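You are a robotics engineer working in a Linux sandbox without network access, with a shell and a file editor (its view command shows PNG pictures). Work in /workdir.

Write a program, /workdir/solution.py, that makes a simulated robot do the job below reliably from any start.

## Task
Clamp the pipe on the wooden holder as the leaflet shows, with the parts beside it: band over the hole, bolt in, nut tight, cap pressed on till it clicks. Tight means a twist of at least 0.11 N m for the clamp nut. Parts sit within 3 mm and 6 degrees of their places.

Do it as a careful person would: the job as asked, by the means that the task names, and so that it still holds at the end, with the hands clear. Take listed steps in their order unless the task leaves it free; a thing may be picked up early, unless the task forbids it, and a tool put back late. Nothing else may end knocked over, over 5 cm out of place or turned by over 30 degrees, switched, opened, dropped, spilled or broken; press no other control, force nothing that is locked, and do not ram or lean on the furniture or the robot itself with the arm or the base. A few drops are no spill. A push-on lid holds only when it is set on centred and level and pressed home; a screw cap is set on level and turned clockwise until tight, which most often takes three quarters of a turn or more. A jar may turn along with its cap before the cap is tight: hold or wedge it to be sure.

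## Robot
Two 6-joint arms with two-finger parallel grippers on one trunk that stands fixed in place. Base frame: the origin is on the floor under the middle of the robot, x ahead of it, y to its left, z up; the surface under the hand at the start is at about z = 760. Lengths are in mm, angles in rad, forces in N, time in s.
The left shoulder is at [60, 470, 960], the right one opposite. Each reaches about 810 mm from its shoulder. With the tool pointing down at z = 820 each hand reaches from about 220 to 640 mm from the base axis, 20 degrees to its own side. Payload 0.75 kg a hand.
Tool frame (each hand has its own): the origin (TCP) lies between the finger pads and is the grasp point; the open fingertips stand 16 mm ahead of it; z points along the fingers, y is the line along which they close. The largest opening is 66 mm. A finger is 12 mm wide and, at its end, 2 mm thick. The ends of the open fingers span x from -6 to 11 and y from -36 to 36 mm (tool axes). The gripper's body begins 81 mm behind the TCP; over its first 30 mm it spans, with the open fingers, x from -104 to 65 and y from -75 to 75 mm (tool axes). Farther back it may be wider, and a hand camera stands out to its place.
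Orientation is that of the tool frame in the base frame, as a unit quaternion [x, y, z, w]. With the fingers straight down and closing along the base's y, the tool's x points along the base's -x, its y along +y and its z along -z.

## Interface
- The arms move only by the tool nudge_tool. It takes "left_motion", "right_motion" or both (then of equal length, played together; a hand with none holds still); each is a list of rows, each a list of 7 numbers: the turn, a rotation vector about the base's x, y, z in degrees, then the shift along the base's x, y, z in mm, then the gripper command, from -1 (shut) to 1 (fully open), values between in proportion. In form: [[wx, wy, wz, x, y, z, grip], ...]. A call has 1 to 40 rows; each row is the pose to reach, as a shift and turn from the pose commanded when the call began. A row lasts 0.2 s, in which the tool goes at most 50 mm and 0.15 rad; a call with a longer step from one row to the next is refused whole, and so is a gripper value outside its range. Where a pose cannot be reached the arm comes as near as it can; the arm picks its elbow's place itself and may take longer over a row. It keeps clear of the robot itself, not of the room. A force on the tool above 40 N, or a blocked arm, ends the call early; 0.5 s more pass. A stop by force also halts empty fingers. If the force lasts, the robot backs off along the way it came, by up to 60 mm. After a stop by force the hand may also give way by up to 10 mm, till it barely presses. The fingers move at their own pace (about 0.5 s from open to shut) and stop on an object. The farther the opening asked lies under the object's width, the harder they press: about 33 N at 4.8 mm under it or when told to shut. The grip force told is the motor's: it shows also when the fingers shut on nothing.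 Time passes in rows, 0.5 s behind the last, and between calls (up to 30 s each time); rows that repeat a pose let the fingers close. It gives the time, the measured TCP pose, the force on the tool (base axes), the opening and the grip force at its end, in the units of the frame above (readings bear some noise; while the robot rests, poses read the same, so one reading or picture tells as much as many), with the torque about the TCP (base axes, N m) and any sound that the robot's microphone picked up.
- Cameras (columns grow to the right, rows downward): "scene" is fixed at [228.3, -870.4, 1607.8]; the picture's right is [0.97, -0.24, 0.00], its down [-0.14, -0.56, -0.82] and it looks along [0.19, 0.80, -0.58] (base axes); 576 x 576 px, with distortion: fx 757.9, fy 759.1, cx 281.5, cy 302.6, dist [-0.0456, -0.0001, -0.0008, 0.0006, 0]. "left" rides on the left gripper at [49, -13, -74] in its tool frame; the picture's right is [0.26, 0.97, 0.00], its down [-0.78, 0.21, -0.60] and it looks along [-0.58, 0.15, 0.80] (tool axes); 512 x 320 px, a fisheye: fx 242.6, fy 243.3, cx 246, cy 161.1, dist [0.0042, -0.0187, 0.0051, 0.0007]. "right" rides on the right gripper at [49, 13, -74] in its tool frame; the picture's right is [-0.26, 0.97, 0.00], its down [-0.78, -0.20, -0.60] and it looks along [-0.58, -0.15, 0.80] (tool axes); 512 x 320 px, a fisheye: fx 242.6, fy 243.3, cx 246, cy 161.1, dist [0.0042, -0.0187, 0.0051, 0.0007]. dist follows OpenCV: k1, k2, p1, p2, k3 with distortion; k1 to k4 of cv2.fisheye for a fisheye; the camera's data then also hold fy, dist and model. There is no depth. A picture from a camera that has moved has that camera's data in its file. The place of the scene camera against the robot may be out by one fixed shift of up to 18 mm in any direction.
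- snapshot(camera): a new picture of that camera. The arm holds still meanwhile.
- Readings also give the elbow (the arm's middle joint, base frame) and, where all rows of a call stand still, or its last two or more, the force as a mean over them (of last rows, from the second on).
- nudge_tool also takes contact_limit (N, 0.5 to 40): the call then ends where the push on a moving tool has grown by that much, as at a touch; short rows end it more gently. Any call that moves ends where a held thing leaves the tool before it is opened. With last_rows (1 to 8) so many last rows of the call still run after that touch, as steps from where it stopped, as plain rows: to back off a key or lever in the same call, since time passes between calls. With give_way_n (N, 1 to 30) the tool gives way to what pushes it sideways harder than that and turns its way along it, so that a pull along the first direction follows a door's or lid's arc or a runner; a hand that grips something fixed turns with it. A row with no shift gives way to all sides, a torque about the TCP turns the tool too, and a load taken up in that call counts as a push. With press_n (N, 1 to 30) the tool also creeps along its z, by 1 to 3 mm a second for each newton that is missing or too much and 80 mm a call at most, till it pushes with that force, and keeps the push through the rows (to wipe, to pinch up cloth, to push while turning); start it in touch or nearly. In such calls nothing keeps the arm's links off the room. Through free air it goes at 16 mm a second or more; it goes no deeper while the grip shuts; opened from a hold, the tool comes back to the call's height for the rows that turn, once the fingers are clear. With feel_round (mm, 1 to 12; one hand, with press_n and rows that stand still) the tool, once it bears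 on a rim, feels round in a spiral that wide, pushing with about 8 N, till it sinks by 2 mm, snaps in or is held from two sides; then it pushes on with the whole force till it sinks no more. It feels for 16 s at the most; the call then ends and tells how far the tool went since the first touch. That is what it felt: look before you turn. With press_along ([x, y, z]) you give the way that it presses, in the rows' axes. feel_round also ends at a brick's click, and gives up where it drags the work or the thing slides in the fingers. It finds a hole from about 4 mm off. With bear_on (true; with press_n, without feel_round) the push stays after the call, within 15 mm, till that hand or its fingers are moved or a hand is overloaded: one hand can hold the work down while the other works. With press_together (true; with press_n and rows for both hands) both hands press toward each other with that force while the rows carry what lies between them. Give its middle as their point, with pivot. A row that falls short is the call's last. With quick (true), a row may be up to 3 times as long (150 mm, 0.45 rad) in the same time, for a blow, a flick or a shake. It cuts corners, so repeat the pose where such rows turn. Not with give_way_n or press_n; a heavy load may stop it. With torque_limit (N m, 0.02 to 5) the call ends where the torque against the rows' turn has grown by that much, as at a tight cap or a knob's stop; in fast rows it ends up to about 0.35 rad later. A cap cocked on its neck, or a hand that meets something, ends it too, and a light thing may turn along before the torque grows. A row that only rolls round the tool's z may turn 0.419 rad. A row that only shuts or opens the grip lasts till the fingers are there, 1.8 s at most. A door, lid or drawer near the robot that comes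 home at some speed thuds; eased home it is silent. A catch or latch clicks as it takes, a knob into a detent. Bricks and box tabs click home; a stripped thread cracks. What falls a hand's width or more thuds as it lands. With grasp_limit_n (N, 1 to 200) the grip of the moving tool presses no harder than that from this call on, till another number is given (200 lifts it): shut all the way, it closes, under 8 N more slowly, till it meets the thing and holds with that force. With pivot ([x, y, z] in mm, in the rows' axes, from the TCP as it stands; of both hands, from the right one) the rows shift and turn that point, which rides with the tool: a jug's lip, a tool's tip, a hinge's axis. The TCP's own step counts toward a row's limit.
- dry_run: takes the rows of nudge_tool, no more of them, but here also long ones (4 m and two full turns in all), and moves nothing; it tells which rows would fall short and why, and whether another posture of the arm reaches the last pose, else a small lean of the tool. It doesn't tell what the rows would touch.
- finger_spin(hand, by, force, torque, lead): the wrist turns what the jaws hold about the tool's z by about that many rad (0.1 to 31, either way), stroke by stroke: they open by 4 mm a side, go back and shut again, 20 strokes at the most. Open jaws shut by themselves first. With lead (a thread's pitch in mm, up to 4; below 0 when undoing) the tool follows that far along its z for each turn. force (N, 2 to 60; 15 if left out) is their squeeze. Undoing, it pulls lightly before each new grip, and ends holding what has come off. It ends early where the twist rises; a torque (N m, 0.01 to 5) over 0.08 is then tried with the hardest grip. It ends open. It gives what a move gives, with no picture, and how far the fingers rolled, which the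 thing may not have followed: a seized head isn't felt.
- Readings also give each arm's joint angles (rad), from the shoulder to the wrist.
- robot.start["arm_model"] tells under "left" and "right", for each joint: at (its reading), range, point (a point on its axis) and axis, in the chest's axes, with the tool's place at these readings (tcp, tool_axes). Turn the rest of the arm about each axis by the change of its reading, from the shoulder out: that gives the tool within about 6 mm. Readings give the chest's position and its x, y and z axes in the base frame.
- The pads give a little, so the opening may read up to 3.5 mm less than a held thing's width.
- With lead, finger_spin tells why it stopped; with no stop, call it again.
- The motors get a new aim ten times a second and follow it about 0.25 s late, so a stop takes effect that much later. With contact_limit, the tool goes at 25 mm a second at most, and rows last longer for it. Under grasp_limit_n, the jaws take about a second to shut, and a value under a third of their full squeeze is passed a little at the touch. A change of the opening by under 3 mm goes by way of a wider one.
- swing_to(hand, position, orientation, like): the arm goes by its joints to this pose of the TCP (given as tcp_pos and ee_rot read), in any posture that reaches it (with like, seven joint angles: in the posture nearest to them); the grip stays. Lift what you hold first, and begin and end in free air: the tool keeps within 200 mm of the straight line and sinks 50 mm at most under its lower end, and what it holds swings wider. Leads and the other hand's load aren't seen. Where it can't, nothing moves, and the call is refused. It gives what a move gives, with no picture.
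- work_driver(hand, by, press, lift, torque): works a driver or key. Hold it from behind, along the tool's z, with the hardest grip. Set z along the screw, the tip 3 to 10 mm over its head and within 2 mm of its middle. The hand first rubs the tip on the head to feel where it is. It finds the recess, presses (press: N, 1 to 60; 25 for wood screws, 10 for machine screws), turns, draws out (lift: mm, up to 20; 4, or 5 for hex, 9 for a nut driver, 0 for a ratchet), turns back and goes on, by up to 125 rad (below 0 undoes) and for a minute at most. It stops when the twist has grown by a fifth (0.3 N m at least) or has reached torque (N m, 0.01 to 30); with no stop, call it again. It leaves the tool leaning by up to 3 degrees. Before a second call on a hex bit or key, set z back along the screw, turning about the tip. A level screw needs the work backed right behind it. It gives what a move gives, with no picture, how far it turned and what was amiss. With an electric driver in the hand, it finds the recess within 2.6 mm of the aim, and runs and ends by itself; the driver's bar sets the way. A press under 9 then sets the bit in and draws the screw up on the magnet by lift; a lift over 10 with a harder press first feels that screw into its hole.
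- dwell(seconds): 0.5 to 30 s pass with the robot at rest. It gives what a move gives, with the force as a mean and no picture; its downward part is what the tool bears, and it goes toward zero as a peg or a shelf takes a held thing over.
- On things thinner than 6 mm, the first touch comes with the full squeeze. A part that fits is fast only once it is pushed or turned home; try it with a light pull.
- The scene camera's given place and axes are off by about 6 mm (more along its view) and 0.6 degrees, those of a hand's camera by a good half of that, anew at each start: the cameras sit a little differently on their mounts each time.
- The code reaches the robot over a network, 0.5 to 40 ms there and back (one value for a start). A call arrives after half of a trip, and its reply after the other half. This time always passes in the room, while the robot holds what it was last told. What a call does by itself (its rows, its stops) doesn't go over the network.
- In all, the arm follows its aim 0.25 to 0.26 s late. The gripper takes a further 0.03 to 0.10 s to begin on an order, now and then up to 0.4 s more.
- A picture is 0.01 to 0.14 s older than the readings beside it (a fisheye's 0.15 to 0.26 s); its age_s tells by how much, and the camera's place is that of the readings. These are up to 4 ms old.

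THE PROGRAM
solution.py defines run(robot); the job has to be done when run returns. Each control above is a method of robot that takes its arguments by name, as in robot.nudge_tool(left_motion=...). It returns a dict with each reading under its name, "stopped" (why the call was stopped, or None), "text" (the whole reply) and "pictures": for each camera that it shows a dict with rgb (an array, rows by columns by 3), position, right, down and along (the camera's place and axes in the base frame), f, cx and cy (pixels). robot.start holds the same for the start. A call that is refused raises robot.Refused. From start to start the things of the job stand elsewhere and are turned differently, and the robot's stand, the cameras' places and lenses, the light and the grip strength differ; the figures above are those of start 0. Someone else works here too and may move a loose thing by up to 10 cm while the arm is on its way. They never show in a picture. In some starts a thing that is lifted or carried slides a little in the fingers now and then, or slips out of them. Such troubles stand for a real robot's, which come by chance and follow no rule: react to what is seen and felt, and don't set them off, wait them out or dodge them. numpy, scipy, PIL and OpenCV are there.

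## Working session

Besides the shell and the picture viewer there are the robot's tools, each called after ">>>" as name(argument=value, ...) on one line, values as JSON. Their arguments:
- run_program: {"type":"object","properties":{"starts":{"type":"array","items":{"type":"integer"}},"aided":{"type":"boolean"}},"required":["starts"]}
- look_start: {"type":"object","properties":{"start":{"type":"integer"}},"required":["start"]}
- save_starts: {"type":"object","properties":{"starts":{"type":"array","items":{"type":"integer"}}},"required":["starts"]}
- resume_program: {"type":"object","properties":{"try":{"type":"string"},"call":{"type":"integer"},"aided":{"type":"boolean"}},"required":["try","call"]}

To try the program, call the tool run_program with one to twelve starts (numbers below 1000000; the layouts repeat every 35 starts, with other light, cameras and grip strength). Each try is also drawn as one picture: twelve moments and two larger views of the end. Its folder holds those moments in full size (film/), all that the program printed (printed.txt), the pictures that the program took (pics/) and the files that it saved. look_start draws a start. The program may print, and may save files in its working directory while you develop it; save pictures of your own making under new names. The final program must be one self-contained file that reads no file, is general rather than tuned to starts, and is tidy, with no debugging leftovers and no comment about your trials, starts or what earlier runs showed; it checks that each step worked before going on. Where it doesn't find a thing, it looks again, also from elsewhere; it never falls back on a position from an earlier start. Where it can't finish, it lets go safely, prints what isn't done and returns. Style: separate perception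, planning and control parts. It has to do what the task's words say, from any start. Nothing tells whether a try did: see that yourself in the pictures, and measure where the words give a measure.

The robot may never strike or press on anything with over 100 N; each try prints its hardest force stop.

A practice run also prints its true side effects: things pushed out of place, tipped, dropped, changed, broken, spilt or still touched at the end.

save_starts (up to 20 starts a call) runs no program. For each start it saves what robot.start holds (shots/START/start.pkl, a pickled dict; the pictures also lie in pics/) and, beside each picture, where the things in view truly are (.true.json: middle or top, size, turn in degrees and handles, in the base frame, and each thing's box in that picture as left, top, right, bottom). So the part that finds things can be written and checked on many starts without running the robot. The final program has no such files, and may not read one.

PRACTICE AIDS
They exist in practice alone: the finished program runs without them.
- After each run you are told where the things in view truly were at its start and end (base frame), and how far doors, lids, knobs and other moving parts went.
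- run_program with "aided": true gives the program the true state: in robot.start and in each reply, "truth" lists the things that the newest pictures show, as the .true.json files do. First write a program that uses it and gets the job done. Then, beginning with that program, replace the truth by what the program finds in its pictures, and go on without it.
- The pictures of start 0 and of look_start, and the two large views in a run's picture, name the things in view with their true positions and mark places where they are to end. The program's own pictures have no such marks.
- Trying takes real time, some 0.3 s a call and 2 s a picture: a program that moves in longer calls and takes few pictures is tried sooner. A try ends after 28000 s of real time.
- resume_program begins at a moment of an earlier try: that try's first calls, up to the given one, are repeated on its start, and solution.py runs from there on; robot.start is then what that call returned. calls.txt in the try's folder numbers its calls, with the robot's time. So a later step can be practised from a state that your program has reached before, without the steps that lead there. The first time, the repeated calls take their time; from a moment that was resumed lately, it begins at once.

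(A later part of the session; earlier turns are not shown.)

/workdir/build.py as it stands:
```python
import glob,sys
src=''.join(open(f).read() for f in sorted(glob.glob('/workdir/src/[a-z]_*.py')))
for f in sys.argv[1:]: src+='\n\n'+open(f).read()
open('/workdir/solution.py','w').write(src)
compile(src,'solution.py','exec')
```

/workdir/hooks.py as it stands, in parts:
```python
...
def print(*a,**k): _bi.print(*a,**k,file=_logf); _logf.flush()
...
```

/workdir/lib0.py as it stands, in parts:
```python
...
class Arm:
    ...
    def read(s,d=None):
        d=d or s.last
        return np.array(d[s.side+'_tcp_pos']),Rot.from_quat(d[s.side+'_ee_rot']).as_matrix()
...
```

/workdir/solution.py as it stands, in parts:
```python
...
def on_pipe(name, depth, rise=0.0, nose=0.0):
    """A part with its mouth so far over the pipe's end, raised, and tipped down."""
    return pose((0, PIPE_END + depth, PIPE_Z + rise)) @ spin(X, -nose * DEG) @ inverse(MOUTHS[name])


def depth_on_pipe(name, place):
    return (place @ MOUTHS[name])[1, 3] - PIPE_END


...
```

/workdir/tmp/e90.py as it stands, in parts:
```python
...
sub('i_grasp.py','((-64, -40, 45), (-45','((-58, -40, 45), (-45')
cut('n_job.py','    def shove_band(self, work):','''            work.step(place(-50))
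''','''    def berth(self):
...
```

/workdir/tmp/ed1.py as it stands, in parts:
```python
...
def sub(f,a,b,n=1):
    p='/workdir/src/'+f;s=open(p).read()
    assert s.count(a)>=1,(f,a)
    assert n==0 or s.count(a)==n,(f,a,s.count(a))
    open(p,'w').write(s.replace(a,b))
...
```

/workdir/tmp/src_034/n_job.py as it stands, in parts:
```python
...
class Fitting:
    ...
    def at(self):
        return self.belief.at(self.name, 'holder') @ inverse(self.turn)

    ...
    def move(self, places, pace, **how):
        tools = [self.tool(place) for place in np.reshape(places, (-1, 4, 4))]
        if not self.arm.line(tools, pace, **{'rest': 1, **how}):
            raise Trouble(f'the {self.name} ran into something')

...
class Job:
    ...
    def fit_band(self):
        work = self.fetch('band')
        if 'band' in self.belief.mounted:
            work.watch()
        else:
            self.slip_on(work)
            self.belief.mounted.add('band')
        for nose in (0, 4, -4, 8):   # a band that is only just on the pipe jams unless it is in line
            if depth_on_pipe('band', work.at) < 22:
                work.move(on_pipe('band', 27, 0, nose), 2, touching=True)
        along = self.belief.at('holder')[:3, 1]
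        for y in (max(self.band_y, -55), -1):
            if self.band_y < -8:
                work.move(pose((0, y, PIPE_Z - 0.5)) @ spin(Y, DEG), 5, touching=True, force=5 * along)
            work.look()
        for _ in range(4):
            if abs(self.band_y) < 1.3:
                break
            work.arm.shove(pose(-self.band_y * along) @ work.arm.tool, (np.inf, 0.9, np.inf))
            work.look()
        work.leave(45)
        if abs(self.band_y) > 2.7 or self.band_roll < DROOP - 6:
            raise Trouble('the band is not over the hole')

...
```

```bash
cd /workdir && cat > tmp/bj1.py <<'E'
import glob,re,sys
for f in sorted(glob.glob('runs/03[1234]_*/log.txt')):
    L=open(f).read().split('\n')
    try: i=next(k for k,l in enumerate(L) if l.startswith('SLIP_ON'))
    except StopIteration: continue
    out=[]
    for l in L[i:]:
        if l.startswith('FIT_BOLT') or l.startswith('Setback'): break
        m=re.match(r'\s+#(\d+) line (.) \(([^)]*)\)\(([^)]*)\) F\(([^)]*)\) tip\(([^)]*)\)',l)
        if m:
            tip=[float(x) for x in m[6].split()]
            if tip[2]<52 and tip[1]>-135 and tip[1]<-15: out.append(f"[{m[3]}|{m[5]}|{tip[1]:.0f}]")
    print(f.split('/')[1],' '.join(out[:4]))
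E
./py tmp/bj1.py
```

```text
031_start142 [-0.3 -0.4 0.5|-3 -2 4|-123] [-1.0 4.3 1.3|-9 -8 0|-72] [-1.3 2.8 1.4|-11 -11 1|-20]
031_start146 [-0.2 -1.7 -1.0|-2 -0 2|-126] [-0.7 2.6 0.6|-6 -8 -0|-76] [-1.0 2.8 0.1|-8 -9 -1|-21]
031_start147 [-0.1 0.2 -0.6|-1 -0 4|-124] [-0.9 3.9 0.9|-7 -9 0|-74] [-1.2 3.9 1.2|-8 -11 0|-21]
031_start148 
031_start150 [-1.7 2.8 -5.3|4 -4 -6|-103] [-0.1 -1.1 0.5|-13 10 1|-80] [-0.0 1.1 2.0|7 -10 -2|-32]
031_start151 [-1.6 0.4 -2.6|8 -5 -5|-102] [-0.3 1.0 -1.6|-10 8 -2|-75] [0.2 6.5 -1.2|9 -8 -2|-24]
031_start152 [0.5 -2.4 -0.2|0 -1 5|-126] [2.6 -47.4 -1.4|5 1 4|-125]
031_start153 [-0.2 0.8 -0.1|2 2 3|-122] [0.2 1.6 0.1|-7 -11 2|-76] [0.1 1.5 0.6|-9 -14 0|-21]
031_start154 [-1.1 -0.2 -2.5|11 -7 -4|-105] [-0.3 -0.2 0.5|-7 5 1|-78] [-0.0 6.3 0.2|1 -4 -3|-25]
031_start155 [-0.5 -1.4 -1.2|2 1 3|-127] [-0.7 2.5 0.5|-6 -7 1|-77] [-1.1 3.0 0.9|-9 -12 0|-22]
032_start152 [0.3 -0.4 1.7|3 2 3|-123] [1.6 -10.7 -0.6|-18 -19 9|-122] [1.9 -10.5 -4.1|-10 -12 -1|-122] [1.8 -8.5 3.5|-10 -13 14|-119]
032_start156 [-0.5 1.6 -1.0|-12 10 0|-103] [1.1 -3.5 1.0|6 -6 3|-81] [-1.1 -1.6 -0.3|14 -14 -3|-68] [-0.8 1.3 1.0|9 -12 0|-30]
032_start157 [0.2 1.2 -3.0|17 -14 -5|-106] [-0.3 -0.3 0.8|-13 13 1|-81] [-0.1 1.0 -0.2|14 -14 -3|-69] [0.6 3.3 0.6|10 -11 -1|-31]
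032_start158 [0.2 -1.2 0.2|1 1 3|-124] [0.3 -0.1 0.4|-8 -10 1|-112] [-0.4 1.1 1.9|-7 -12 0|-76] [0.2 2.9 1.8|-9 -16 0|-20]
032_start159 [0.1 -1.2 0.6|-1 -1 2|-122] [-0.1 -2.7 -0.3|5 2 -4|-112] [-0.5 3.2 0.8|-8 -9 1|-70] [-0.4 3.3 0.4|-10 -13 0|-16]
032_start161 [0.5 -0.2 0.7|-1 -0 3|-124] [0.1 -0.0 0.6|-10 -8 2|-113] [-0.4 3.3 1.9|-9 -10 1|-75] [-0.9 2.2 2.0|-11 -15 1|-22]
032_start162 [-1.1 2.9 -1.5|1 -2 -4|-105] [0.2 -2.9 1.0|1 -0 -5|-84] [-0.4 -0.7 0.2|10 -8 -5|-71] [0.1 1.1 1.3|5 -7 -2|-34]
032_start163 
032_start164 [-1.1 0.6 -3.0|12 -8 -5|-107] [-0.2 -0.1 0.7|-1 0 -4|-81] [-0.1 -0.5 -0.3|13 -8 -4|-70] [0.4 2.4 0.2|7 -8 -3|-32]
032_start165 [-0.5 -4.1 0.9|-6 3 2|-86] [0.1 -1.4 0.1|14 -9 -3|-72] [0.3 3.0 0.7|9 -8 -2|-33]
033_start128 [0.2 -1.8 1.2|-1 -0 4|-126] [-0.2 -2.2 -1.7|-2 -3 4|-115] [-0.1 0.6 -0.4|-8 -11 -0|-77] [-0.2 0.3 0.2|-9 -12 0|-24]
033_start37 [1.0 0.2 0.7|1 1 4|-122] [0.3 -1.5 -1.8|-4 -3 1|-112] [-0.6 3.3 0.2|-6 -8 1|-72] [-1.1 3.1 -0.0|-12 -11 -1|-18]
033_start40 [-0.2 -3.7 -1.3|0 0 1|-128] [-0.0 -1.8 -1.3|-8 -7 1|-115] [-0.6 1.0 -0.3|-8 -10 -0|-77] [-0.6 1.5 -0.4|-10 -12 0|-22]
033_start41 [-0.6 -0.8 -1.6|-4 -0 3|-125] [-0.2 -0.2 -1.0|-9 -5 2|-114] [-0.8 4.8 0.3|-7 -7 0|-74] [-0.9 5.4 -0.0|-7 -9 0|-19]
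033_start50 [-0.5 -2.2 0.1|5 5 -4|-122] [0.1 -1.3 0.2|-10 -7 1|-110] [-0.9 4.0 1.8|-7 -10 0|-70] [-0.7 3.7 1.3|-10 -13 -2|-16]
033_start54 [0.1 -1.2 1.1|-1 -0 1|-120] [0.7 -1.4 -0.3|-9 -8 1|-108] [-0.1 1.6 0.6|-6 -10 2|-70] [0.1 1.1 0.3|-12 -15 1|-16]
033_start58 [0.6 -0.4 1.1|0 0 5|-124] [1.6 -9.0 -0.3|-20 -18 10|-121] [0.6 -3.9 -0.8|-5 -5 -3|-116] [0.0 2.2 2.9|-7 -10 3|-74]
033_start59 [-0.3 1.6 -2.7|13 -9 -6|-106] [-0.6 -0.5 0.3|-13 9 1|-81] [0.1 -0.4 0.6|14 -10 -3|-70] [0.3 0.4 0.9|10 -10 -2|-34]
033_start67 [1.3 2.5 -2.1|-10 7 0|-106] [0.0 0.1 0.4|-8 7 0|-82] [-0.1 0.9 -0.3|11 -10 -4|-70] [0.4 4.3 0.4|6 -7 -4|-32]
033_start75 [-0.0 0.3 0.5|-3 -2 3|-123] [-0.7 -0.4 -0.2|-9 -6 0|-113] [-0.8 4.6 0.6|-8 -9 -0|-73] [-1.5 3.3 0.7|-11 -11 -1|-20]
034_start128 [0.5 -1.1 0.0|2 1 3|-126] [0.4 -0.7 0.3|-8 -7 3|-114] [0.3 3.7 0.8|-7 -9 1|-74] [-0.2 1.6 0.4|-9 -13 1|-23]
034_start163 [0.3 -1.1 0.7|1 0 4|-124] [-0.2 0.1 -0.6|-8 -5 2|-112] [-0.2 0.4 1.1|-7 -10 1|-76] [-0.4 2.8 4.7|-10 -13 3|-20]
034_start37 [-0.4 0.1 0.2|-5 -1 3|-122] [0.1 0.5 0.7|-10 -6 2|-111] [-0.4 4.3 1.0|-8 -9 -1|-72] [-0.7 4.1 1.2|-10 -11 1|-18]
034_start40 [-0.3 -0.8 -0.3|1 1 2|-125] [0.3 -0.0 -0.8|-9 -6 0|-114] [-1.0 4.5 -0.5|-7 -8 -0|-74] [-0.8 3.2 0.2|-10 -11 -0|-21]
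034_start41 [-0.4 -0.8 -0.2|0 2 2|-126] [-0.4 -1.2 -0.9|-8 -4 -0|-115] [-0.5 4.2 1.2|-7 -7 1|-75] [-0.8 4.8 0.9|-8 -9 1|-20]
034_start50 [-0.6 -1.2 -0.3|8 7 -3|-122] [0.1 -1.0 0.6|-8 -7 0|-110] [-0.8 3.8 1.9|-7 -10 -1|-70] [-1.0 3.7 1.1|-10 -13 0|-17]
034_start54 [0.0 -1.1 0.8|2 2 0|-120] [0.2 -0.2 0.3|-9 -8 2|-107] [0.1 3.0 1.0|-9 -10 1|-69] [-0.2 1.5 0.6|-11 -15 -0|-16]
034_start58 [1.5 -0.1 0.8|0 1 4|-124] [1.2 -4.8 -0.9|-14 -13 8|-116] [1.6 -39.1 -0.7|4 3 3|-116]
034_start59 [0.4 1.4 -4.1|15 -10 -5|-107] [-0.4 -1.3 0.4|-12 9 2|-83] [-0.0 -2.1 0.5|13 -10 -3|-73] [0.1 1.9 1.1|8 -9 -3|-34]
034_start75 [-0.1 0.4 0.1|1 0 4|-122] [0.0 0.4 -0.5|-9 -5 2|-111] [-0.9 3.0 -0.3|-7 -8 1|-73] [-1.3 2.1 -1.1|-8 -12 -1|-20]
```

```bash
cd /workdir && for r in 032_start152 033_start58 031_start152; do echo == $r; awk '/^SLIP_ON/{c++} c==1{print}' runs/$r/log.txt | sed -n '8,22p' | cut -c1-170; done; cat tmp/r9.py; grep -n "def on_pipe" -A22 src/*.py
```

```text
== 032_start152
  #124 settle r True n3 q2 1.20 (-0.1 -1.3 -0.7)(-0.8 -0.1 0.1) F(-6 -5 1)
  #125 line r (0.3 -0.4 1.7)(-0.2 -0.3 0.3) F(3 2 3) tip(1.1 -123.4 43.4)
  #126 r band ok 0.33 n183 d0.6/1 (-0.9 -102.1 50.7) r-0.3 y-1 E(0.4 -1.2 0.6) T t6 y1 slip(-1 1 1 -5 -0 -2)
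  #127 l band ok 0.26 n227 d0.4/2 (-0.7 -102.4 50.6) r1.7 y-0 E(0.6 -1.6 1.1) T t6 y1 slip(-1 1 1 -5 1 -1)
  #128 line r (1.6 -10.7 -0.6)(-1.1 0.5 1.1) F(-18 -19 9) tip(2.6 -122.3 41.5)
  #129 line r (1.9 -10.5 -4.1)(-1.2 0.0 0.5) F(-10 -12 -1) tip(2.9 -122.5 42.2)
  #130 line r (1.8 -8.5 3.5)(-0.6 -0.6 1.2) F(-10 -13 14) tip(2.8 -119.4 41.5)
  #131 line r (-0.0 -2.0 -3.6)(-0.4 -0.0 0.0) F(-10 -7 -5) tip(1.1 -114.1 46.9)
  #132 line r (-0.6 4.3 3.5)(0.3 -0.6 0.3) F(-6 -8 3) tip(0.3 -72.1 45.1)
  #133 r band ok 0.34 n182 d0.5/1 (-0.9 -50.4 52.8) r0.5 y-0 E(0.4 -0.6 1.9) T t5 y0 slip(-0 1 1 -6 1 -1)
  #134 l band NO 0.24 n209 d0.0/0 (-0.9 -50.4 52.8) r0.5 y-0 E(0.4 -0.6 1.9) T t5 y0 slip(-0 1 1 -6 1 -1)
  #135 line r (-0.1 3.9 3.6)(0.1 -0.9 0.3) F(-10 -12 3) tip(0.9 -18.8 44.7)
  #136 r band ok 0.33 n171 d0.4/2 (-0.8 3.9 52.5) r-0.7 y-0 E(0.5 -0.4 1.3) T t4 y0 slip(-0 1 1 -8 0 -1)
  #137 l band NO 0.20 n207 d0.0/0 (-0.8 3.9 52.5) r-0.7 y-0 E(0.5 -0.4 1.3) T t4 y0 slip(-0 1 1 -8 0 -1)
  #138 step r (0.0 1.3 0.5)(-1.1 -0.0 0.3) F(3 4 -6) tip(0.8 -20.5 45.0)
== 033_start58
  #62 settle r True n1 q2 1.17 (0.7 -0.8 1.1)(-0.3 -0.2 -0.0) F(5 2 -0)
  #63 line r (0.6 -0.4 1.1)(-0.0 -0.2 -0.0) F(0 0 5) tip(1.1 -123.8 43.1)
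  #64 r band ok 0.30 n178 d1.0/1 (-0.6 -101.6 50.5) r-0.9 y-0 E(0.7 -0.8 1.3) T t4 y1 slip(-0 0 2 -4 -3 -1)
  #65 l band ok 0.33 n223 d0.4/1 (-0.5 -101.4 50.2) r-0.2 y-0 E(0.8 -0.7 1.1) T t4 y1 slip(-0 0 2 -5 -2 -1)
  #66 line r (1.6 -9.0 -0.3)(-0.7 0.2 0.6) F(-20 -18 10) tip(2.0 -120.9 41.5)
  #67 line r (0.6 -3.9 -0.8)(-0.3 0.1 -0.2) F(-5 -5 -3) tip(1.1 -116.2 45.2)
  #68 line r (0.0 2.2 2.9)(0.3 -0.1 -0.4) F(-7 -10 3) tip(0.4 -74.4 44.3)
  #69 r band ok 0.34 n178 d0.5/1 (-0.1 -52.4 52.7) r0.9 y-1 E(1.2 -0.6 1.9) T t5 y0 slip(-0 1 2 -5 -2 -1)
  #70 l band ok 0.31 n223 d1.5/2 (-0.4 -52.6 51.3) r2.3 y-0 E(0.9 -0.8 1.0) T t5 y0 slip(-0 0 1 -5 -1 -0)
  #71 line r (0.6 1.1 2.1)(0.3 -0.1 -0.1) F(-7 -10 2) tip(1.1 -21.5 43.8)
  #72 r band ok 0.25 n170 d0.4/2 (-0.6 0.7 51.5) r-0.1 y-0 E(0.7 -0.5 0.4) T t4 y0 slip(-0 1 1 -7 -2 -1)
  #73 l band ok 0.31 n211 d0.6/2 (-0.5 0.8 50.9) r1.4 y0 E(0.8 -0.6 0.3) T t4 y0 slip(0 1 1 -6 -1 -0)
LEAVE  #73 t252
  #77 r band ok 0.26 n187 d0.4/2 (0.1 2.1 49.4) r-0.9 y0 E(1.4 0.7 1.1) T t5 y0
  #78 l band ok 0.32 n221 d0.2/2 (0.1 2.1 49.4) r-2.8 y0 E(1.4 0.7 0.6) T t5 y0
== 031_start152
  #84 settle r True n1 q2 1.19 (0.2 -0.5 0.8)(-1.4 -0.5 -0.1) F(-2 -1 -0)
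  #85 line r (0.5 -2.4 -0.2)(-0.3 -0.2 0.3) F(0 -1 5) tip(1.2 -126.0 41.4)
  #86 r holder NO 0.25 n56 d0.0/0 
  #86 r band ok 0.35 n165 d1.6/3 (-0.2 -103.9 50.6) r-0.4 y-0 E(0.1 -0.0 1.5) T t8 y1 slip(-0 1 2 -2 -1 -2)
  #87 l band NO 0.23 n225 d0.0/0 (-0.2 -103.9 50.6) r-0.4 y-0 E(0.1 -0.0 1.5) T t8 y1 slip(-0 1 2 -2 -1 -2)
  #88 nudge_tool: stopped in row 5 (right hand): the force on the tool passed its limit at 40 N (the readings are from after the stop); the commanded pose is now the meas
  #88 line r (2.6 -47.4 -1.4)(0.7 -0.5 1.7) F(5 1 4) tip(2.7 -124.9 39.8)
Setback: the band ran into something.
FREE_HANDS  #88 t223
TAKE_STOCK band #93 t238
  #95 l band ok 0.27 n198 d0.9/0 (-0.1 -102.4 49.2) r7.7 y0 E(0.4 0.3 1.4) T t8 y1
  #97 l band ok 0.32 n49 d0.6/0 (-0.0 -102.6 49.3) r7.3 y-0 E(0.4 0.1 1.3) T t8 y1
  #99 l band ok 0.30 n226 d1.3/1 (-0.0 -101.2 49.2) r8.2 y-0 E(0.4 1.5 1.5) T t8 y1
  #99 review {'band': np.True_}
FIT_BAND  #99 t256
import sys,pickle,glob,numpy as np
np.set_printoptions(precision=1,suppress=True,linewidth=200)
def calls(run):
    out=[]
    with open(run+'/calls.stream','rb') as f:
        while True:
            try: out.append(pickle.load(f))
            except EOFError: return out
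run='runs/'+sys.argv[1];a,b=int(sys.argv[2]),int(sys.argv[3])
C=calls(run);last={}
for i,(k,kw,rep,t) in enumerate(C):
    if k!='nudge_tool': continue
    s='left' if 'left_motion' in kw else 'right'
    rows=np.array(kw[s+'_motion'])
    q=np.array(rep[s+'_joint angles']);p=np.array(rep[s+'_tcp_pos'])
    if a<=i<=b and s in last:
        print(i,s[0],len(rows),'cmd',rows[-1,:6],'g%.1f'%rows[-1,6],'dp',p-last[s][1],'dq',(1000*(q-last[s][0]))[[0,1,3,4,5,6]].round(0),'F',rep[s+'_contact_force'],'gap',rep[s+'_finger_gap'])
    last[s]=(q,p)
src/c_models.py:134:def on_pipe(name, depth, rise=0.0, nose=0.0):
src/c_models.py-135-    """A part with its mouth so far over the pipe's end, raised, and tipped down."""
src/c_models.py-136-    return pose((0, PIPE_END + depth, PIPE_Z + rise)) @ spin(X, -nose * DEG) @ inverse(MOUTHS[name])
src/c_models.py-137-
src/c_models.py-138-
src/c_models.py-139-def depth_on_pipe(name, place):
src/c_models.py-140-    return (place @ MOUTHS[name])[1, 3] - PIPE_END
src/c_models.py-141-
src/c_models.py-142-
src/c_models.py-143-def is_on_pipe(name, place, depth):
src/c_models.py-144-    """Whether a part is in line with the pipe, and so far over its end."""
src/c_models.py-145-    mouth = place @ MOUTHS[name]
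src/c_models.py-146-    return depth_on_pipe(name, place) > depth and np.hypot(mouth[0, 3], mouth[2, 3] - PIPE_Z) < 6 \
src/c_models.py-147-        and mouth[1, 1] > np.cos(16 * DEG)
src/c_models.py-148-
src/c_models.py-149-
src/c_models.py-150-SHAPES = {'holder': HOLDER, 'leaflet': LEAFLET, 'band': BAND, 'bolt': BOLT, 'nut': NUT, 'cap': CAP,
src/c_models.py-151-          'socket': SOCKET}
src/c_models.py-152-LOOSE = ('band', 'cap', 'socket', 'bolt', 'nut')
src/c_models.py-153-
src/c_models.py-154-# The ways in which each part rests on the table, the usual one first, each with the number of
src/c_models.py-155-# directions that it takes to try them all.
src/c_models.py-156-RESTS = {
```

```bash
cd /workdir && ls; ls tmp | head -100; grep -n -i "resume" hooks.py build.py | head; cat tmp/replay.py
```

```text
__pycache__
build.py
dev.py
drops.json
holder_true.json
hooks.py
leaflet_true.json
lib0.py
lint.py
mont.py
pics
py
runs
shots
show.py
sm.sh
solution.py
src
start0
tl.sh
tmp
vis0.py
x1.py
x2.py
x3.py
x4.py
x5.py
x6.py
x7.py
x8.py
x9.py
a.png
a1.png
a18.png
a2.png
all.py
arm_031_start142.pkl
arm_031_start146.pkl
arm_031_start148.pkl
arm_031_start155.pkl
arm_032_start152.pkl
arm_032_start156.pkl
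arm_032_start157.pkl
arm_032_start158.pkl
arm_032_start159.pkl
arm_032_start161.pkl
arm_032_start162.pkl
arm_032_start163.pkl
arm_032_start164.pkl
arm_032_start165.pkl
armall.pk
b.png
b1.png
b1.py
b2.py
b3.py
b5.pkl
b5.py
b6.py
b7.py
b8.py
b9.py
ba.pkl
ba.py
bj1.py
c1.py
c2.py
cl.py
e1.py
e10.py
e11.py
e12.py
e13.py
e14.py
e15.py
e16.py
e17.py
e18.py
e19.py
e2.py
e20.py
e3.py
e31.py
e32.py
e33.py
e34.py
e4.py
e5.py
e6.py
e7.py
e8.py
e9.py
e90.py
e91.py
ed1.py
f.py
f1.py
f2.py
f3.pkl
f3.py
g1.py
g1a.txt
g1b.txt
g2.py
g3.py
h1.pkl
h1.py
h2.pkl
h2.py
h3.pkl
h3.py
hooks_019.py
i1.py
k1.pkl
k1.py
k10.py
k11.pkl
k11.py
k12.py
k13.py
k2.npy
k2.py
k20.py
k21.py
k3.py
k4.py
k5.npy
k5.py
k6.py
k7.py
k8.py
"""replay.py RUN : re-runs the run's own program on its recorded replies; saves the arm's reckoning per call"""
import sys,pickle,numpy as np,cv2,traceback
run='/workdir/runs/'+sys.argv[1]
def stream(f):
    with open(f,'rb') as h:
        while True:
            try: yield pickle.load(h)
            except EOFError: return
src=open(run+'/solution.py').read().split('# ---------------- dev hooks')[0]
G={'__name__':'sol'};exec(src,G)
C=list(stream(run+'/calls.stream'))
P={r['key']:r['data'] for r in stream(run+'/pics.stream') if r['kind']=='pic'}
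def pic(k): return dict(P[k],rgb=cv2.imdecode(P[k]['rgb'],1))
class End(Exception): pass
class R:
    class Refused(Exception): pass
    n=0
    start=dict(C[0][2],text='',pictures={s:pic((0,s)) for s in('left','right')})
    def snapshot(s,camera):
        s.n+=1;assert C[s.n][0]=='snapshot',s.n
        return dict(C[s.n][2],text='',pictures={camera:pic((s.n,camera))})
    def nudge_tool(s,**kw):
        s.n+=1;k=[a for a in kw if 'motion' in a][0]
        assert C[s.n][0]=='nudge_tool' and np.allclose(kw[k][-1],C[s.n][1][k][-1],atol=0.05),(s.n,kw[k][-1],C[s.n][1][k][-1])
        return dict(C[s.n][2],text='')
r=R();log=[];A=G['Arm'];f=A._send
def send(self,aims,**o):
    ran=f(self,aims,**o)
    log.append(dict(n=r.n,side=self.side,aim=self.aim.copy(),target=np.array(self.target),q=self.q.copy(),ran=ran,where=[x.name for x in traceback.extract_stack()[-8:-1]],holding=self.holding,F=self.reply[self.side+'_contact_force'],M=self.reply[self.side+'_moment'],gap=self.gap))
    return ran
A._send=send
try: G['run'](r)
except AssertionError as e: print('diverged',e)
print(sys.argv[1],r.n,len(C))
pickle.dump(log,open('/workdir/tmp/arm_%s.pkl'%sys.argv[1],'wb'))
```

```bash
cd /workdir/tmp && cat > e100.py <<'E'
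from ed1 import *
sub('n_job.py','''        for nose in (0, 4, -4, 8):   # a band that is only just on the pipe jams unless it is in line
            if depth_on_pipe('band', work.at) < 22:
                work.move(on_pipe('band', 27, 0, nose), 2, touching=True)
        along = self.belief.at('holder')[:3, 1]
''','''        along = self.belief.at('holder')[:3, 1]
        for nose, force in ((0, 2), (4, 6), (-4, 9), (8, 12)):   # only half on the pipe, a band jams easily
            if depth_on_pipe('band', work.at) < 25:
                work.move(on_pipe('band', 28, 0, nose), 2, touching=True, force=force * along)
''')
E
cat ed1.py; python3 e100.py; cd .. && diff -r src tmp/src_034; python3 build.py && python3 lint.py | grep -v "unknown attribute"; tail -5 solution.py; grep -c truth solution.py; cp solution.py tmp/solution_035.py
```

```text
import re
def sub(f,a,b,n=1):
    p='/workdir/src/'+f;s=open(p).read()
    assert s.count(a)>=1,(f,a)
    assert n==0 or s.count(a)==n,(f,a,s.count(a))
    open(p,'w').write(s.replace(a,b))
def cut(f,a,b,new=''):
    """replace from the start of a up to (not including) b; b None = end of file"""
    p='/workdir/src/'+f;s=open(p).read()
    assert s.count(a)==1,(f,a,s.count(a))
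    i=s.index(a);j=len(s) if b is None else s.index(b,i+1)
    open(p,'w').write(s[:i]+new+s[j:])
diff -r src/n_job.py tmp/src_034/n_job.py
193a194,196
>         for nose in (0, 4, -4, 8):   # a band that is only just on the pipe jams unless it is in line
>             if depth_on_pipe('band', work.at) < 22:
>                 work.move(on_pipe('band', 27, 0, nose), 2, touching=True)
195,197d197
<         for nose, force in ((0, 2), (4, 6), (-4, 9), (8, 12)):   # only half on the pipe, a band jams easily
<             if depth_on_pipe('band', work.at) < 25:
<                 work.move(on_pipe('band', 28, 0, nose), 2, touching=True, force=force * along)
unused globals ['run']
unused methods []
unused attrs []
lines 2942 longest 119
        print('Not done: ' + ', '.join(self.missing()) + '.' if self.missing() else 'The pipe is clamped.')


def run(robot):
    Job(robot).run()
0
```

>>> run_program(starts=[36,42,43,46,47,48,53,57,60,68], aided=false)

```text
start 36: the program ran to its end; ended at 756 s after 394 calls; force stops 0; side effects: none; picture: runs/035_start36/film.png
truly, at the start (base frame, mm): steel band clamp middle [538.0, -51.0, 773.0], turned -117.0 degrees; short carriage bolt middle [448.0, -21.0, 775.0], turned 52.0 degrees; clamp nut middle [425.0, 73.0, 764.0], turned -29.0 degrees; white end cap middle [518.0, -222.0, 773.0], turned -159.0 degrees; tall socket middle [441.0, 191.0, 792.0], turned -64.0 degrees; clamp leaflet middle [683.0, 225.0, 854.0], turned -94.0 degrees
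truly, at the end (base frame, mm): steel band clamp middle [500.0, 109.0, 810.0], turned -90.0 degrees; short carriage bolt middle [482.0, 109.0, 813.0], turned 84.0 degrees; clamp nut middle [482.0, 109.0, 821.0], turned -67.0 degrees; white end cap middle [516.0, 36.0, 810.0], turned 180.0 degrees; spare repair clamp sprung half middle [426.0, -581.0, 990.0], turned to 16.4 degrees (shut 0.0, open 60.0); tall socket middle [441.0, 191.0, 792.0], turned -64.0 degrees; carriage bolt middle [389.0, -697.0, 968.0], turned 120.0 degrees; steel parts dish middle [620.0, -590.0, 981.0], turned -90.0 degrees
truly, parts that move: spare repair clamp sprung half turns from 0 (shut) to 60 (open) degrees: 16.4 at the start, 16.4 to 16.4 on the way, 16.4 at the end; blue bleed cock turns from 0 (shut) to 90 (open) degrees: 0 at the start, 0 to 0 on the way, 0 at the end; red supply valve lever turns from 0 (shut) to 90 (open) degrees: 0 at the start, 0 to 0 on the way, 0 at the end; hose connector release collar slides from 0 (shut) to 4 (open) mm: -0 at the start, -0 to -0 on the way, -0 at the end
The pipe is clamped.

start 42: the program ran to its end; ended at 943 s after 551 calls; force stops 0; side effects: none; picture: runs/035_start42/film.png
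truly, at the start (base frame, mm): steel band clamp middle [573.0, -161.0, 773.0], turned -100.0 degrees; short carriage bolt middle [350.0, -61.0, 775.0], turned -99.0 degrees; clamp nut middle [375.0, 74.0, 764.0], turned 118.0 degrees; white end cap middle [389.0, -252.0, 773.0], turned 98.0 degrees; tall socket middle [358.0, 144.0, 792.0], turned -120.0 degrees; clamp leaflet middle [605.0, 150.0, 854.0], turned -94.0 degrees
truly, at the end (base frame, mm): steel band clamp middle [450.0, 9.0, 810.0], turned -90.0 degrees; short carriage bolt middle [431.0, 9.0, 813.0], turned 174.0 degrees; clamp nut middle [431.0, 9.0, 821.0], turned -4.0 degrees; white end cap middle [466.0, -64.0, 810.0], turned 180.0 degrees; tall socket middle [358.0, 144.0, 792.0], turned -120.0 degrees; spare repair clamp sprung half middle [376.0, -681.0, 990.0], turned to 16.4 degrees (shut 0.0, open 60.0); spare repair clamp middle [370.0, -682.0, 965.0], turned -80.0 degrees; clamp leaflet middle [605.0, 150.0, 854.0], turned -94.0 degrees
truly, parts that move: spare repair clamp sprung half turns from 0 (shut) to 60 (open) degrees: 16.4 at the start, 16.4 to 16.4 on the way, 16.4 at the end; blue bleed cock turns from 0 (shut) to 90 (open) degrees: 0 at the start, 0 to 0 on the way, 0 at the end; red supply valve lever turns from 0 (shut) to 90 (open) degrees: 0 at the start, 0 to 0 on the way, 0 at the end; gauge needle turns from 0 (shut) to 270 (open) degrees: -0 at the start, -0 to -0 on the way, -0 at the end; hose connector release collar slides from 0 (shut) to 4 (open) mm: -0 at the start, -0 to -0 on the way, -0 at the end
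Setback: the tight nut is not in its place.
The pipe is clamped.

start 43: the program ran to its end; ended at 724 s after 404 calls; force stops 0; side effects: none; picture: runs/035_start43/film.png
truly, at the start (base frame, mm): steel band clamp middle [570.0, -87.0, 773.0], turned -78.0 degrees; short carriage bolt middle [374.0, 14.0, 775.0], turned 40.0 degrees; clamp nut middle [429.0, -68.0, 764.0], turned 140.0 degrees; white end cap middle [483.0, -275.0, 773.0], turned -179.0 degrees; tall socket middle [299.0, 93.0, 792.0], turned -64.0 degrees; clamp leaflet middle [635.0, 149.0, 854.0], turned -70.0 degrees
truly, at the end (base frame, mm): steel band clamp middle [450.0, 59.0, 810.0], turned -90.0 degrees; short carriage bolt middle [432.0, 59.0, 813.0], turned 83.0 degrees; clamp nut middle [432.0, 59.0, 821.0], turned 156.0 degrees; white end cap middle [466.0, -14.0, 810.0], turned 0.0 degrees; spare repair clamp middle [370.0, -632.0, 965.0], turned -80.0 degrees; tall socket middle [299.0, 93.0, 792.0], turned -64.0 degrees; steel parts dish middle [570.0, -640.0, 981.0], turned -90.0 degrees; carriage bolt middle [339.0, -747.0, 968.0], turned 120.0 degrees; 3/8 inch hex nut middle [338.0, -744.0, 968.0], turned 120.0 degrees; clamp leaflet middle [635.0, 149.0, 854.0], turned -70.0 degrees
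truly, parts that move: spare repair clamp sprung half turns from 0 (shut) to 60 (open) degrees: 16.4 at the start, 16.4 to 16.4 on the way, 16.4 at the end; red supply valve lever turns from 0 (shut) to 90 (open) degrees: 0 at the start, 0 to 0 on the way, 0 at the end; blue bleed cock turns from 0 (shut) to 90 (open) degrees: 0 at the start, 0 to 0 on the way, 0 at the end; hose connector release collar slides from 0 (shut) to 4 (open) mm: -0 at the start, -0 to -0 on the way, -0 at the end; gauge needle turns from 0 (shut) to 270 (open) degrees: -0 at the start, -0 to -0 on the way, -0 at the end
The pipe is clamped.

start 46: the program ran to its end; ended at 785 s after 390 calls; force stops 0; side effects: none; picture: runs/035_start46/film.png
truly, at the start (base frame, mm): steel band clamp middle [471.0, 38.0, 773.0], turned -128.0 degrees; short carriage bolt middle [358.0, 150.0, 775.0], turned -4.0 degrees; clamp nut middle [429.0, 122.0, 764.0], turned 89.0 degrees; white end cap middle [368.0, -101.0, 773.0], turned -91.0 degrees; tall socket middle [444.0, 256.0, 792.0], turned -112.0 degrees
truly, at the end (base frame, mm): steel band clamp middle [500.0, 211.0, 810.0], turned -90.0 degrees; short carriage bolt middle [482.0, 211.0, 813.0], turned -6.0 degrees; clamp nut middle [482.0, 211.0, 821.0], turned 52.0 degrees; white end cap middle [516.0, 136.0, 810.0], turned 0.0 degrees; spare repair clamp sprung half middle [426.0, -481.0, 990.0], turned to 16.4 degrees (shut 0.0, open 60.0); spare repair clamp middle [420.0, -482.0, 965.0], turned -80.0 degrees; tall socket middle [444.0, 256.0, 792.0], turned -112.0 degrees; small 7/16 inch socket middle [500.0, -630.0, 974.0], turned -90.0 degrees; steel parts dish middle [620.0, -490.0,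 981.0], turned -90.0 degrees; large 3/4 inch socket middle [500.0, -690.0, 974.0], turned -50.0 degrees; top tool cabinet drawer middle [406.0, -720.0, 872.0], slid to 0.0 (shut 0.0, open 375.0); clamp leaflet middle [679.0, 332.0, 854.0], turned -91.0 degrees
truly, parts that move: top tool cabinet drawer slides from 0 (shut) to 375 (open) mm: 0 at the start, 0 to 0 on the way, 0 at the end; spare repair clamp sprung half turns from 0 (shut) to 60 (open) degrees: 16.4 at the start, 16.4 to 16.4 on the way, 16.4 at the end; red supply valve lever turns from 0 (shut) to 90 (open) degrees: 0 at the start, 0 to 0 on the way, 0 at the end; hose connector release collar slides from 0 (shut) to 4 (open) mm: -0 at the start, -0 to -0 on the way, -0 at the end
The pipe is clamped.

start 47: the program ran to its end; ended at 1035 s after 634 calls; force stops 0; side effects: none; picture: runs/035_start47/film.png
truly, at the start (base frame, mm): steel band clamp middle [453.0, -127.0, 773.0], turned -118.0 degrees; short carriage bolt middle [363.0, -140.0, 775.0], turned 133.0 degrees; clamp nut middle [392.0, -3.0, 764.0], turned -109.0 degrees; white end cap middle [504.0, -221.0, 773.0], turned 3.0 degrees; tall socket middle [394.0, 65.0, 792.0], turned -120.0 degrees; spare repair clamp sprung half middle [426.0, -631.0, 990.0], turned to 16.4 degrees (shut 0.0, open 60.0); spare repair clamp middle [420.0, -632.0, 965.0], turned -80.0 degrees
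truly, at the end (base frame, mm): steel band clamp middle [500.0, 60.0, 810.0], turned -90.0 degrees; short carriage bolt middle [482.0, 60.0, 813.0], turned 85.0 degrees; clamp nut middle [482.0, 60.0, 821.0], turned -82.0 degrees; white end cap middle [516.0, -14.0, 810.0], turned 180.0 degrees; spare repair clamp sprung half middle [426.0, -631.0, 990.0], turned to 16.4 degrees (shut 0.0, open 60.0); spare repair clamp middle [420.0, -632.0, 965.0], turned -80.0 degrees; tall socket middle [394.0, 65.0, 792.0], turned -120.0 degrees; carriage bolt middle [389.0, -747.0, 968.0], turned 120.0 degrees
truly, parts that move: spare repair clamp sprung half turns from 0 (shut) to 60 (open) degrees: 16.4 at the start, 16.4 to 16.4 on the way, 16.4 at the end
Setback: the band slipped out of the fingers.
Setback: the bolt did not get under the lug.
The pipe is clamped.

start 48: the program ran to its end; ended at 684 s after 384 calls; force stops 0; side effects: none; picture: runs/035_start48/film.png
truly, at the start (base frame, mm): steel band clamp middle [538.0, -144.0, 773.0], turned -85.0 degrees; short carriage bolt middle [451.0, -115.0, 775.0], turned -51.0 degrees; clamp nut middle [337.0, 64.0, 764.0], turned -41.0 degrees; white end cap middle [380.0, -103.0, 773.0], turned 170.0 degrees; tall socket middle [340.0, 109.0, 792.0], turned -76.0 degrees; clamp leaflet middle [657.0, 109.0, 854.0], turned -96.0 degrees
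truly, at the end (base frame, mm): steel band clamp middle [450.0, 60.0, 810.0], turned -90.0 degrees; short carriage bolt middle [432.0, 60.0, 813.0], turned -96.0 degrees; clamp nut middle [432.0, 60.0, 821.0], turned -21.0 degrees; white end cap middle [466.0, -14.0, 810.0], turned 179.0 degrees; spare repair clamp sprung half middle [376.0, -631.0, 990.0], turned to 16.4 degrees (shut 0.0, open 60.0); spare repair clamp middle [370.0, -632.0, 965.0], turned -80.0 degrees; tall socket middle [340.0, 109.0, 792.0], turned -76.0 degrees; carriage bolt middle [339.0, -747.0, 968.0], turned 120.0 degrees; 3/8 inch hex nut middle [338.0, -744.0, 968.0], turned 120.0 degrees; steel parts dish middle [570.0, -640.0, 981.0], turned -90.0 degrees
truly, parts that move: spare repair clamp sprung half turns from 0 (shut) to 60 (open) degrees: 16.4 at the start, 16.4 to 16.4 on the way, 16.4 at the end; blue bleed cock turns from 0 (shut) to 90 (open) degrees: 0 at the start, 0 to 0 on the way, 0 at the end; red supply valve lever turns from 0 (shut) to 90 (open) degrees: 0 at the start, 0 to 0 on the way, 0 at the end
The pipe is clamped.

start 53: the program ran to its end; ended at 675 s after 341 calls; force stops 0; side effects: none; picture: runs/035_start53/film.png
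truly, at the start (base frame, mm): steel band clamp middle [499.0, -80.0, 773.0], turned -83.0 degrees; short carriage bolt middle [349.0, -6.0, 775.0], turned 117.0 degrees; clamp nut middle [306.0, 113.0, 764.0], turned -154.0 degrees; white end cap middle [324.0, -121.0, 773.0], turned -113.0 degrees; tall socket middle [378.0, 126.0, 792.0], turned -72.0 degrees; clamp leaflet middle [629.0, 31.0, 854.0], turned -90.0 degrees; spare repair clamp sprung half middle [376.0, -581.0, 990.0], turned to 16.4 degrees (shut 0.0, open 60.0); spare repair clamp middle [370.0, -582.0, 965.0], turned -80.0 degrees
truly, at the end (base frame, mm): steel band clamp middle [450.0, 110.0, 810.0], turned -90.0 degrees; short carriage bolt middle [432.0, 110.0, 813.0], turned 174.0 degrees; clamp nut middle [432.0, 110.0, 821.0], turned 172.0 degrees; white end cap middle [466.0, 36.0, 810.0], turned 0.0 degrees; spare repair clamp sprung half middle [376.0, -581.0, 990.0], turned to 16.4 degrees (shut 0.0, open 60.0); spare repair clamp middle [370.0, -582.0, 965.0], turned -80.0 degrees; tall socket middle [378.0, 126.0, 792.0], turned -72.0 degrees; carriage bolt middle [340.0, -697.0, 968.0], turned 120.0 degrees; 3/8 inch hex nut middle [338.0, -694.0, 968.0], turned 120.0 degrees; steel parts dish middle [570.0, -590.0, 981.0], turned -90.0 degrees; small 7/16 inch socket middle [450.0, -730.0, 974.0], turned -90.0 degrees
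truly, parts that move: spare repair clamp sprung half turns from 0 (shut) to 60 (open) degrees: 16.4 at the start, 16.4 to 16.4 on the way, 16.4 at the end
The pipe is clamped.

start 57: the program ran to its end; ended at 748 s after 412 calls; force stops 0; side effects: none; picture: runs/035_start57/film.png
truly, at the start (base frame, mm): steel band clamp middle [582.0, -63.0, 773.0], turned -114.0 degrees; short carriage bolt middle [384.0, -29.0, 775.0], turned 55.0 degrees; clamp nut middle [429.0, 35.0, 764.0], turned -87.0 degrees; white end cap middle [476.0, 33.0, 773.0], turned -30.0 degrees; tall socket middle [393.0, 165.0, 792.0], turned -69.0 degrees; clamp leaflet middle [664.0, 186.0, 854.0], turned -85.0 degrees
truly, at the end (base frame, mm): steel band clamp middle [500.0, 160.0, 810.0], turned -90.0 degrees; short carriage bolt middle [482.0, 160.0, 813.0], turned 84.0 degrees; clamp nut middle [482.0, 160.0, 821.0], turned -122.0 degrees; white end cap middle [516.0, 86.0, 810.0], turned 180.0 degrees; spare repair clamp sprung half middle [426.0, -531.0, 990.0], turned to 16.4 degrees (shut 0.0, open 60.0); spare repair clamp middle [420.0, -532.0, 965.0], turned -80.0 degrees; tall socket middle [393.0, 165.0, 792.0], turned -69.0 degrees; steel parts dish middle [620.0, -540.0, 981.0], turned -90.0 degrees
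truly, parts that move: spare repair clamp sprung half turns from 0 (shut) to 60 (open) degrees: 16.4 at the start, 16.4 to 16.4 on the way, 16.4 at the end; blue bleed cock turns from 0 (shut) to 90 (open) degrees: 0 at the start, 0 to 0 on the way, 0 at the end
Setback: the bolt is not home.
The pipe is clamped.

start 60: the program ran to its end; ended at 911 s after 481 calls; force stops 0; side effects: none; picture: runs/035_start60/film.png
truly, at the start (base frame, mm): steel band clamp middle [617.0, -82.0, 773.0], turned -95.0 degrees; short carriage bolt middle [433.0, 42.0, 775.0], turned -49.0 degrees; clamp nut middle [419.0, 207.0, 764.0], turned 74.0 degrees; white end cap middle [430.0, -40.0, 773.0], turned 104.0 degrees; tall socket middle [459.0, 220.0, 792.0], turned -104.0 degrees; clamp leaflet middle [718.0, 173.0, 854.0], turned -101.0 degrees
truly, at the end (base frame, mm): steel band clamp middle [550.0, 159.0, 810.0], turned -90.0 degrees; short carriage bolt middle [532.0, 159.0, 813.0], turned -6.0 degrees; clamp nut middle [532.0, 159.0, 821.0], turned -174.0 degrees; white end cap middle [566.0, 86.0, 810.0], turned 0.0 degrees; spare repair clamp sprung half middle [476.0, -531.0, 990.0], turned to 16.4 degrees (shut 0.0, open 60.0); spare repair clamp middle [470.0, -532.0, 965.0], turned -80.0 degrees; tall socket middle [459.0, 220.0, 792.0], turned -104.0 degrees; carriage bolt middle [440.0, -647.0, 968.0], turned 120.0 degrees; steel parts dish middle [670.0, -540.0, 981.0], turned -90.0 degrees; small 7/16 inch socket middle [550.0, -680.0, 974.0], turned -90.0 degrees
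truly, parts that move: blue bleed cock turns from 0 (shut) to 90 (open) degrees: 0 at the start, 0 to 0 on the way, 0 at the end; spare repair clamp sprung half turns from 0 (shut) to 60 (open) degrees: 16.4 at the start, 16.4 to 16.4 on the way, 16.4 at the end
The pipe is clamped.

start 68: the program ran to its end; ended at 633 s after 340 calls; force stops 0; side effects: none; picture: runs/035_start68/film.png
truly, at the start (base frame, mm): steel band clamp middle [564.0, -147.0, 773.0], turned -58.0 degrees; short carriage bolt middle [337.0, -142.0, 775.0], turned -116.0 degrees; clamp nut middle [311.0, 28.0, 764.0], turned -8.0 degrees; white end cap middle [400.0, -256.0, 773.0], turned 68.0 degrees; tall socket middle [344.0, -62.0, 792.0], turned -68.0 degrees; clamp leaflet middle [604.0, 87.0, 854.0], turned -83.0 degrees
truly, at the end (base frame, mm): steel band clamp middle [450.0, -42.0, 810.0], turned -90.0 degrees; short carriage bolt middle [432.0, -42.0, 813.0], turned -95.0 degrees; clamp nut middle [432.0, -42.0, 821.0], turned -22.0 degrees; white end cap middle [466.0, -114.0, 810.0], turned -180.0 degrees; tall socket middle [344.0, -62.0, 792.0], turned -68.0 degrees; spare repair clamp sprung half middle [376.0, -731.0, 990.0], turned to 16.4 degrees (shut 0.0, open 60.0); spare repair clamp middle [370.0, -732.0, 965.0], turned -80.0 degrees
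truly, parts that move: spare repair clamp sprung half turns from 0 (shut) to 60 (open) degrees: 16.4 at the start, 16.4 to 16.4 on the way, 16.4 at the end; hose connector release collar slides from 0 (shut) to 4 (open) mm: -0 at the start, -0 to -0 on the way, -0 at the end
The pipe is clamped.
```

```bash
cd /workdir && cp solution.py tmp/solution_035_good.py && rm -rf tmp/src_035 && cp -r src tmp/src_035; ls runs/035_start47; grep -n -i "left the tool\|thud\|crack" runs/035_*/calls.txt | cut -c1-250 | head -20; df -h . | tail -1
```

```text
calls.txt
film
film.png
pics
printed.txt
solution.py
/dev/vda        252G  8.7G   73G  11% /
```

View /workdir/runs/035_start47/film.png

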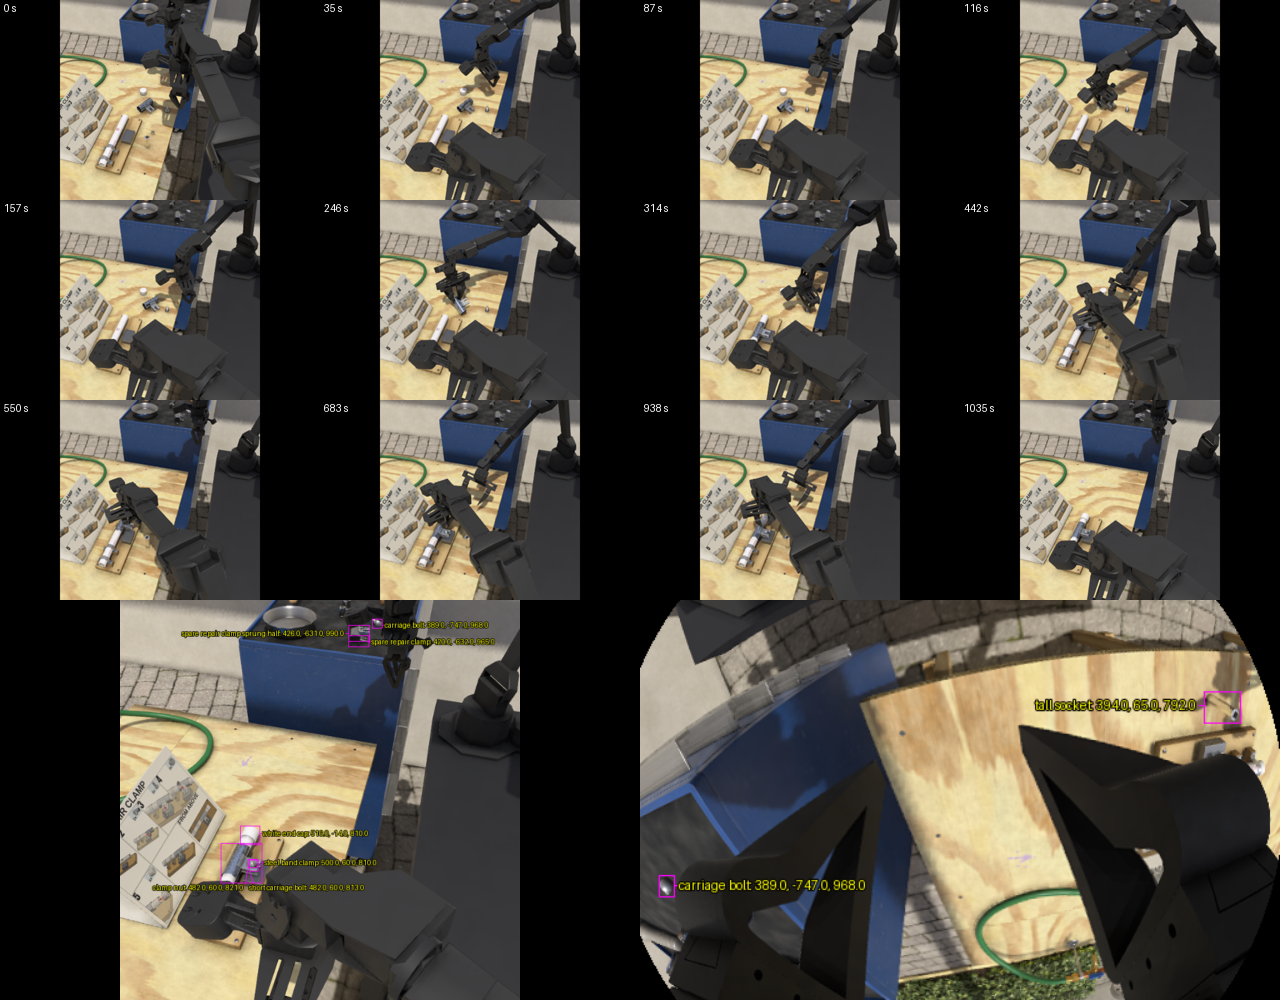

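```bash
cd /workdir && head -c 600 runs/035_start47/calls.txt; echo; sed -n '38,58p' runs/035_start47/calls.txt | cut -c1-260; ls runs/035_start47/pics | head -70 | tr '\n' ' '; ls runs/035_start47/film
```

```text
1 4.3 s nudge_tool
2 7.8 s nudge_tool
3 7.9 s snapshot
4 12.6 s nudge_tool
5 12.6 s snapshot
6 18.7 s nudge_tool
7 26.1 s nudge_tool
8 26.1 s snapshot
9 30.2 s nudge_tool
10 30.2 s snapshot
11 34.7 s nudge_tool
12 34.8 s snapshot
13 38.8 s nudge_tool
14 43.8 s nudge_tool
15 43.8 s snapshot
16 48.6 s nudge_tool
17 54.8 s nudge_tool
18 54.9 s snapshot
19 58.1 s nudge_tool
20 58.1 s snapshot
21 63.6 s nudge_tool
22 67.4 s nudge_tool
23 67.4 s snapshot
24 71.3 s nudge_tool
25 78.2 s nudge_tool
26 78.3 s snapshot
27 80.7 s nudge_tool
28 80.8 s snapshot
29 87.4 s nudge_tool
30 87.5 s snapshot
31 95.
38 107.7 s nudge_tool
39 107.8 s snapshot
40 109.4 s nudge_tool
41 109.4 s snapshot
42 110.7 s nudge_tool
43 111.4 s nudge_tool
44 111.4 s snapshot
45 112.8 s nudge_tool
46 114.0 s nudge_tool
47 115.8 s nudge_tool
48 115.8 s snapshot
49 118.6 s nudge_tool
50 119.6 s nudge_tool
51 124.7 s nudge_tool
52 132.1 s nudge_tool
53 132.2 s snapshot
54 135.0 s nudge_tool
55 135.1 s snapshot
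56 138.6 s nudge_tool
57 138.7 s snapshot
58 146.3 s nudge_tool
000_left.json 000_left.png 000_right.json 000_right.png 000_scene.json 000_scene.png 004_left.json 004_left.png 006_left.json 006_left.png 011_right.json 011_right.png 013_right.json 013_right.png 016_right.json 016_right.png 020_left.json 020_left.png 024_right.json 024_right.png 026_right.json 026_right.png 030_left.json 030_left.png 035_right.json 035_right.png 037_right.json 037_right.png 040_right.json 040_right.png 043_right.json 043_right.png 045_right.json 045_right.png 048_right.json 048_right.png 051_right.json 051_right.png 054_right.json 054_right.png 057_right.json 057_right.png 062_right.json 062_right.png 069_left.json 069_left.png 071_left.json 071_left.png 073_left.json 073_left.png 078_right.json 078_right.png 080_right.json 080_right.png 083_right.json 083_right.png 085_right.json 085_right.png 087_right.json 087_right.png 090_right.json 090_right.png 092_right.json 092_right.png 094_right.json 094_right.png 098_right.json 098_right.png 100_right.json 100_right.png 00_0s.png
01_35s.png
02_87s.png
03_116s.png
04_157s.png
05_246s.png
06_314s.png
07_442s.png
08_550s.png
09_683s.png
10_938s.png
11_1035s.png
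```

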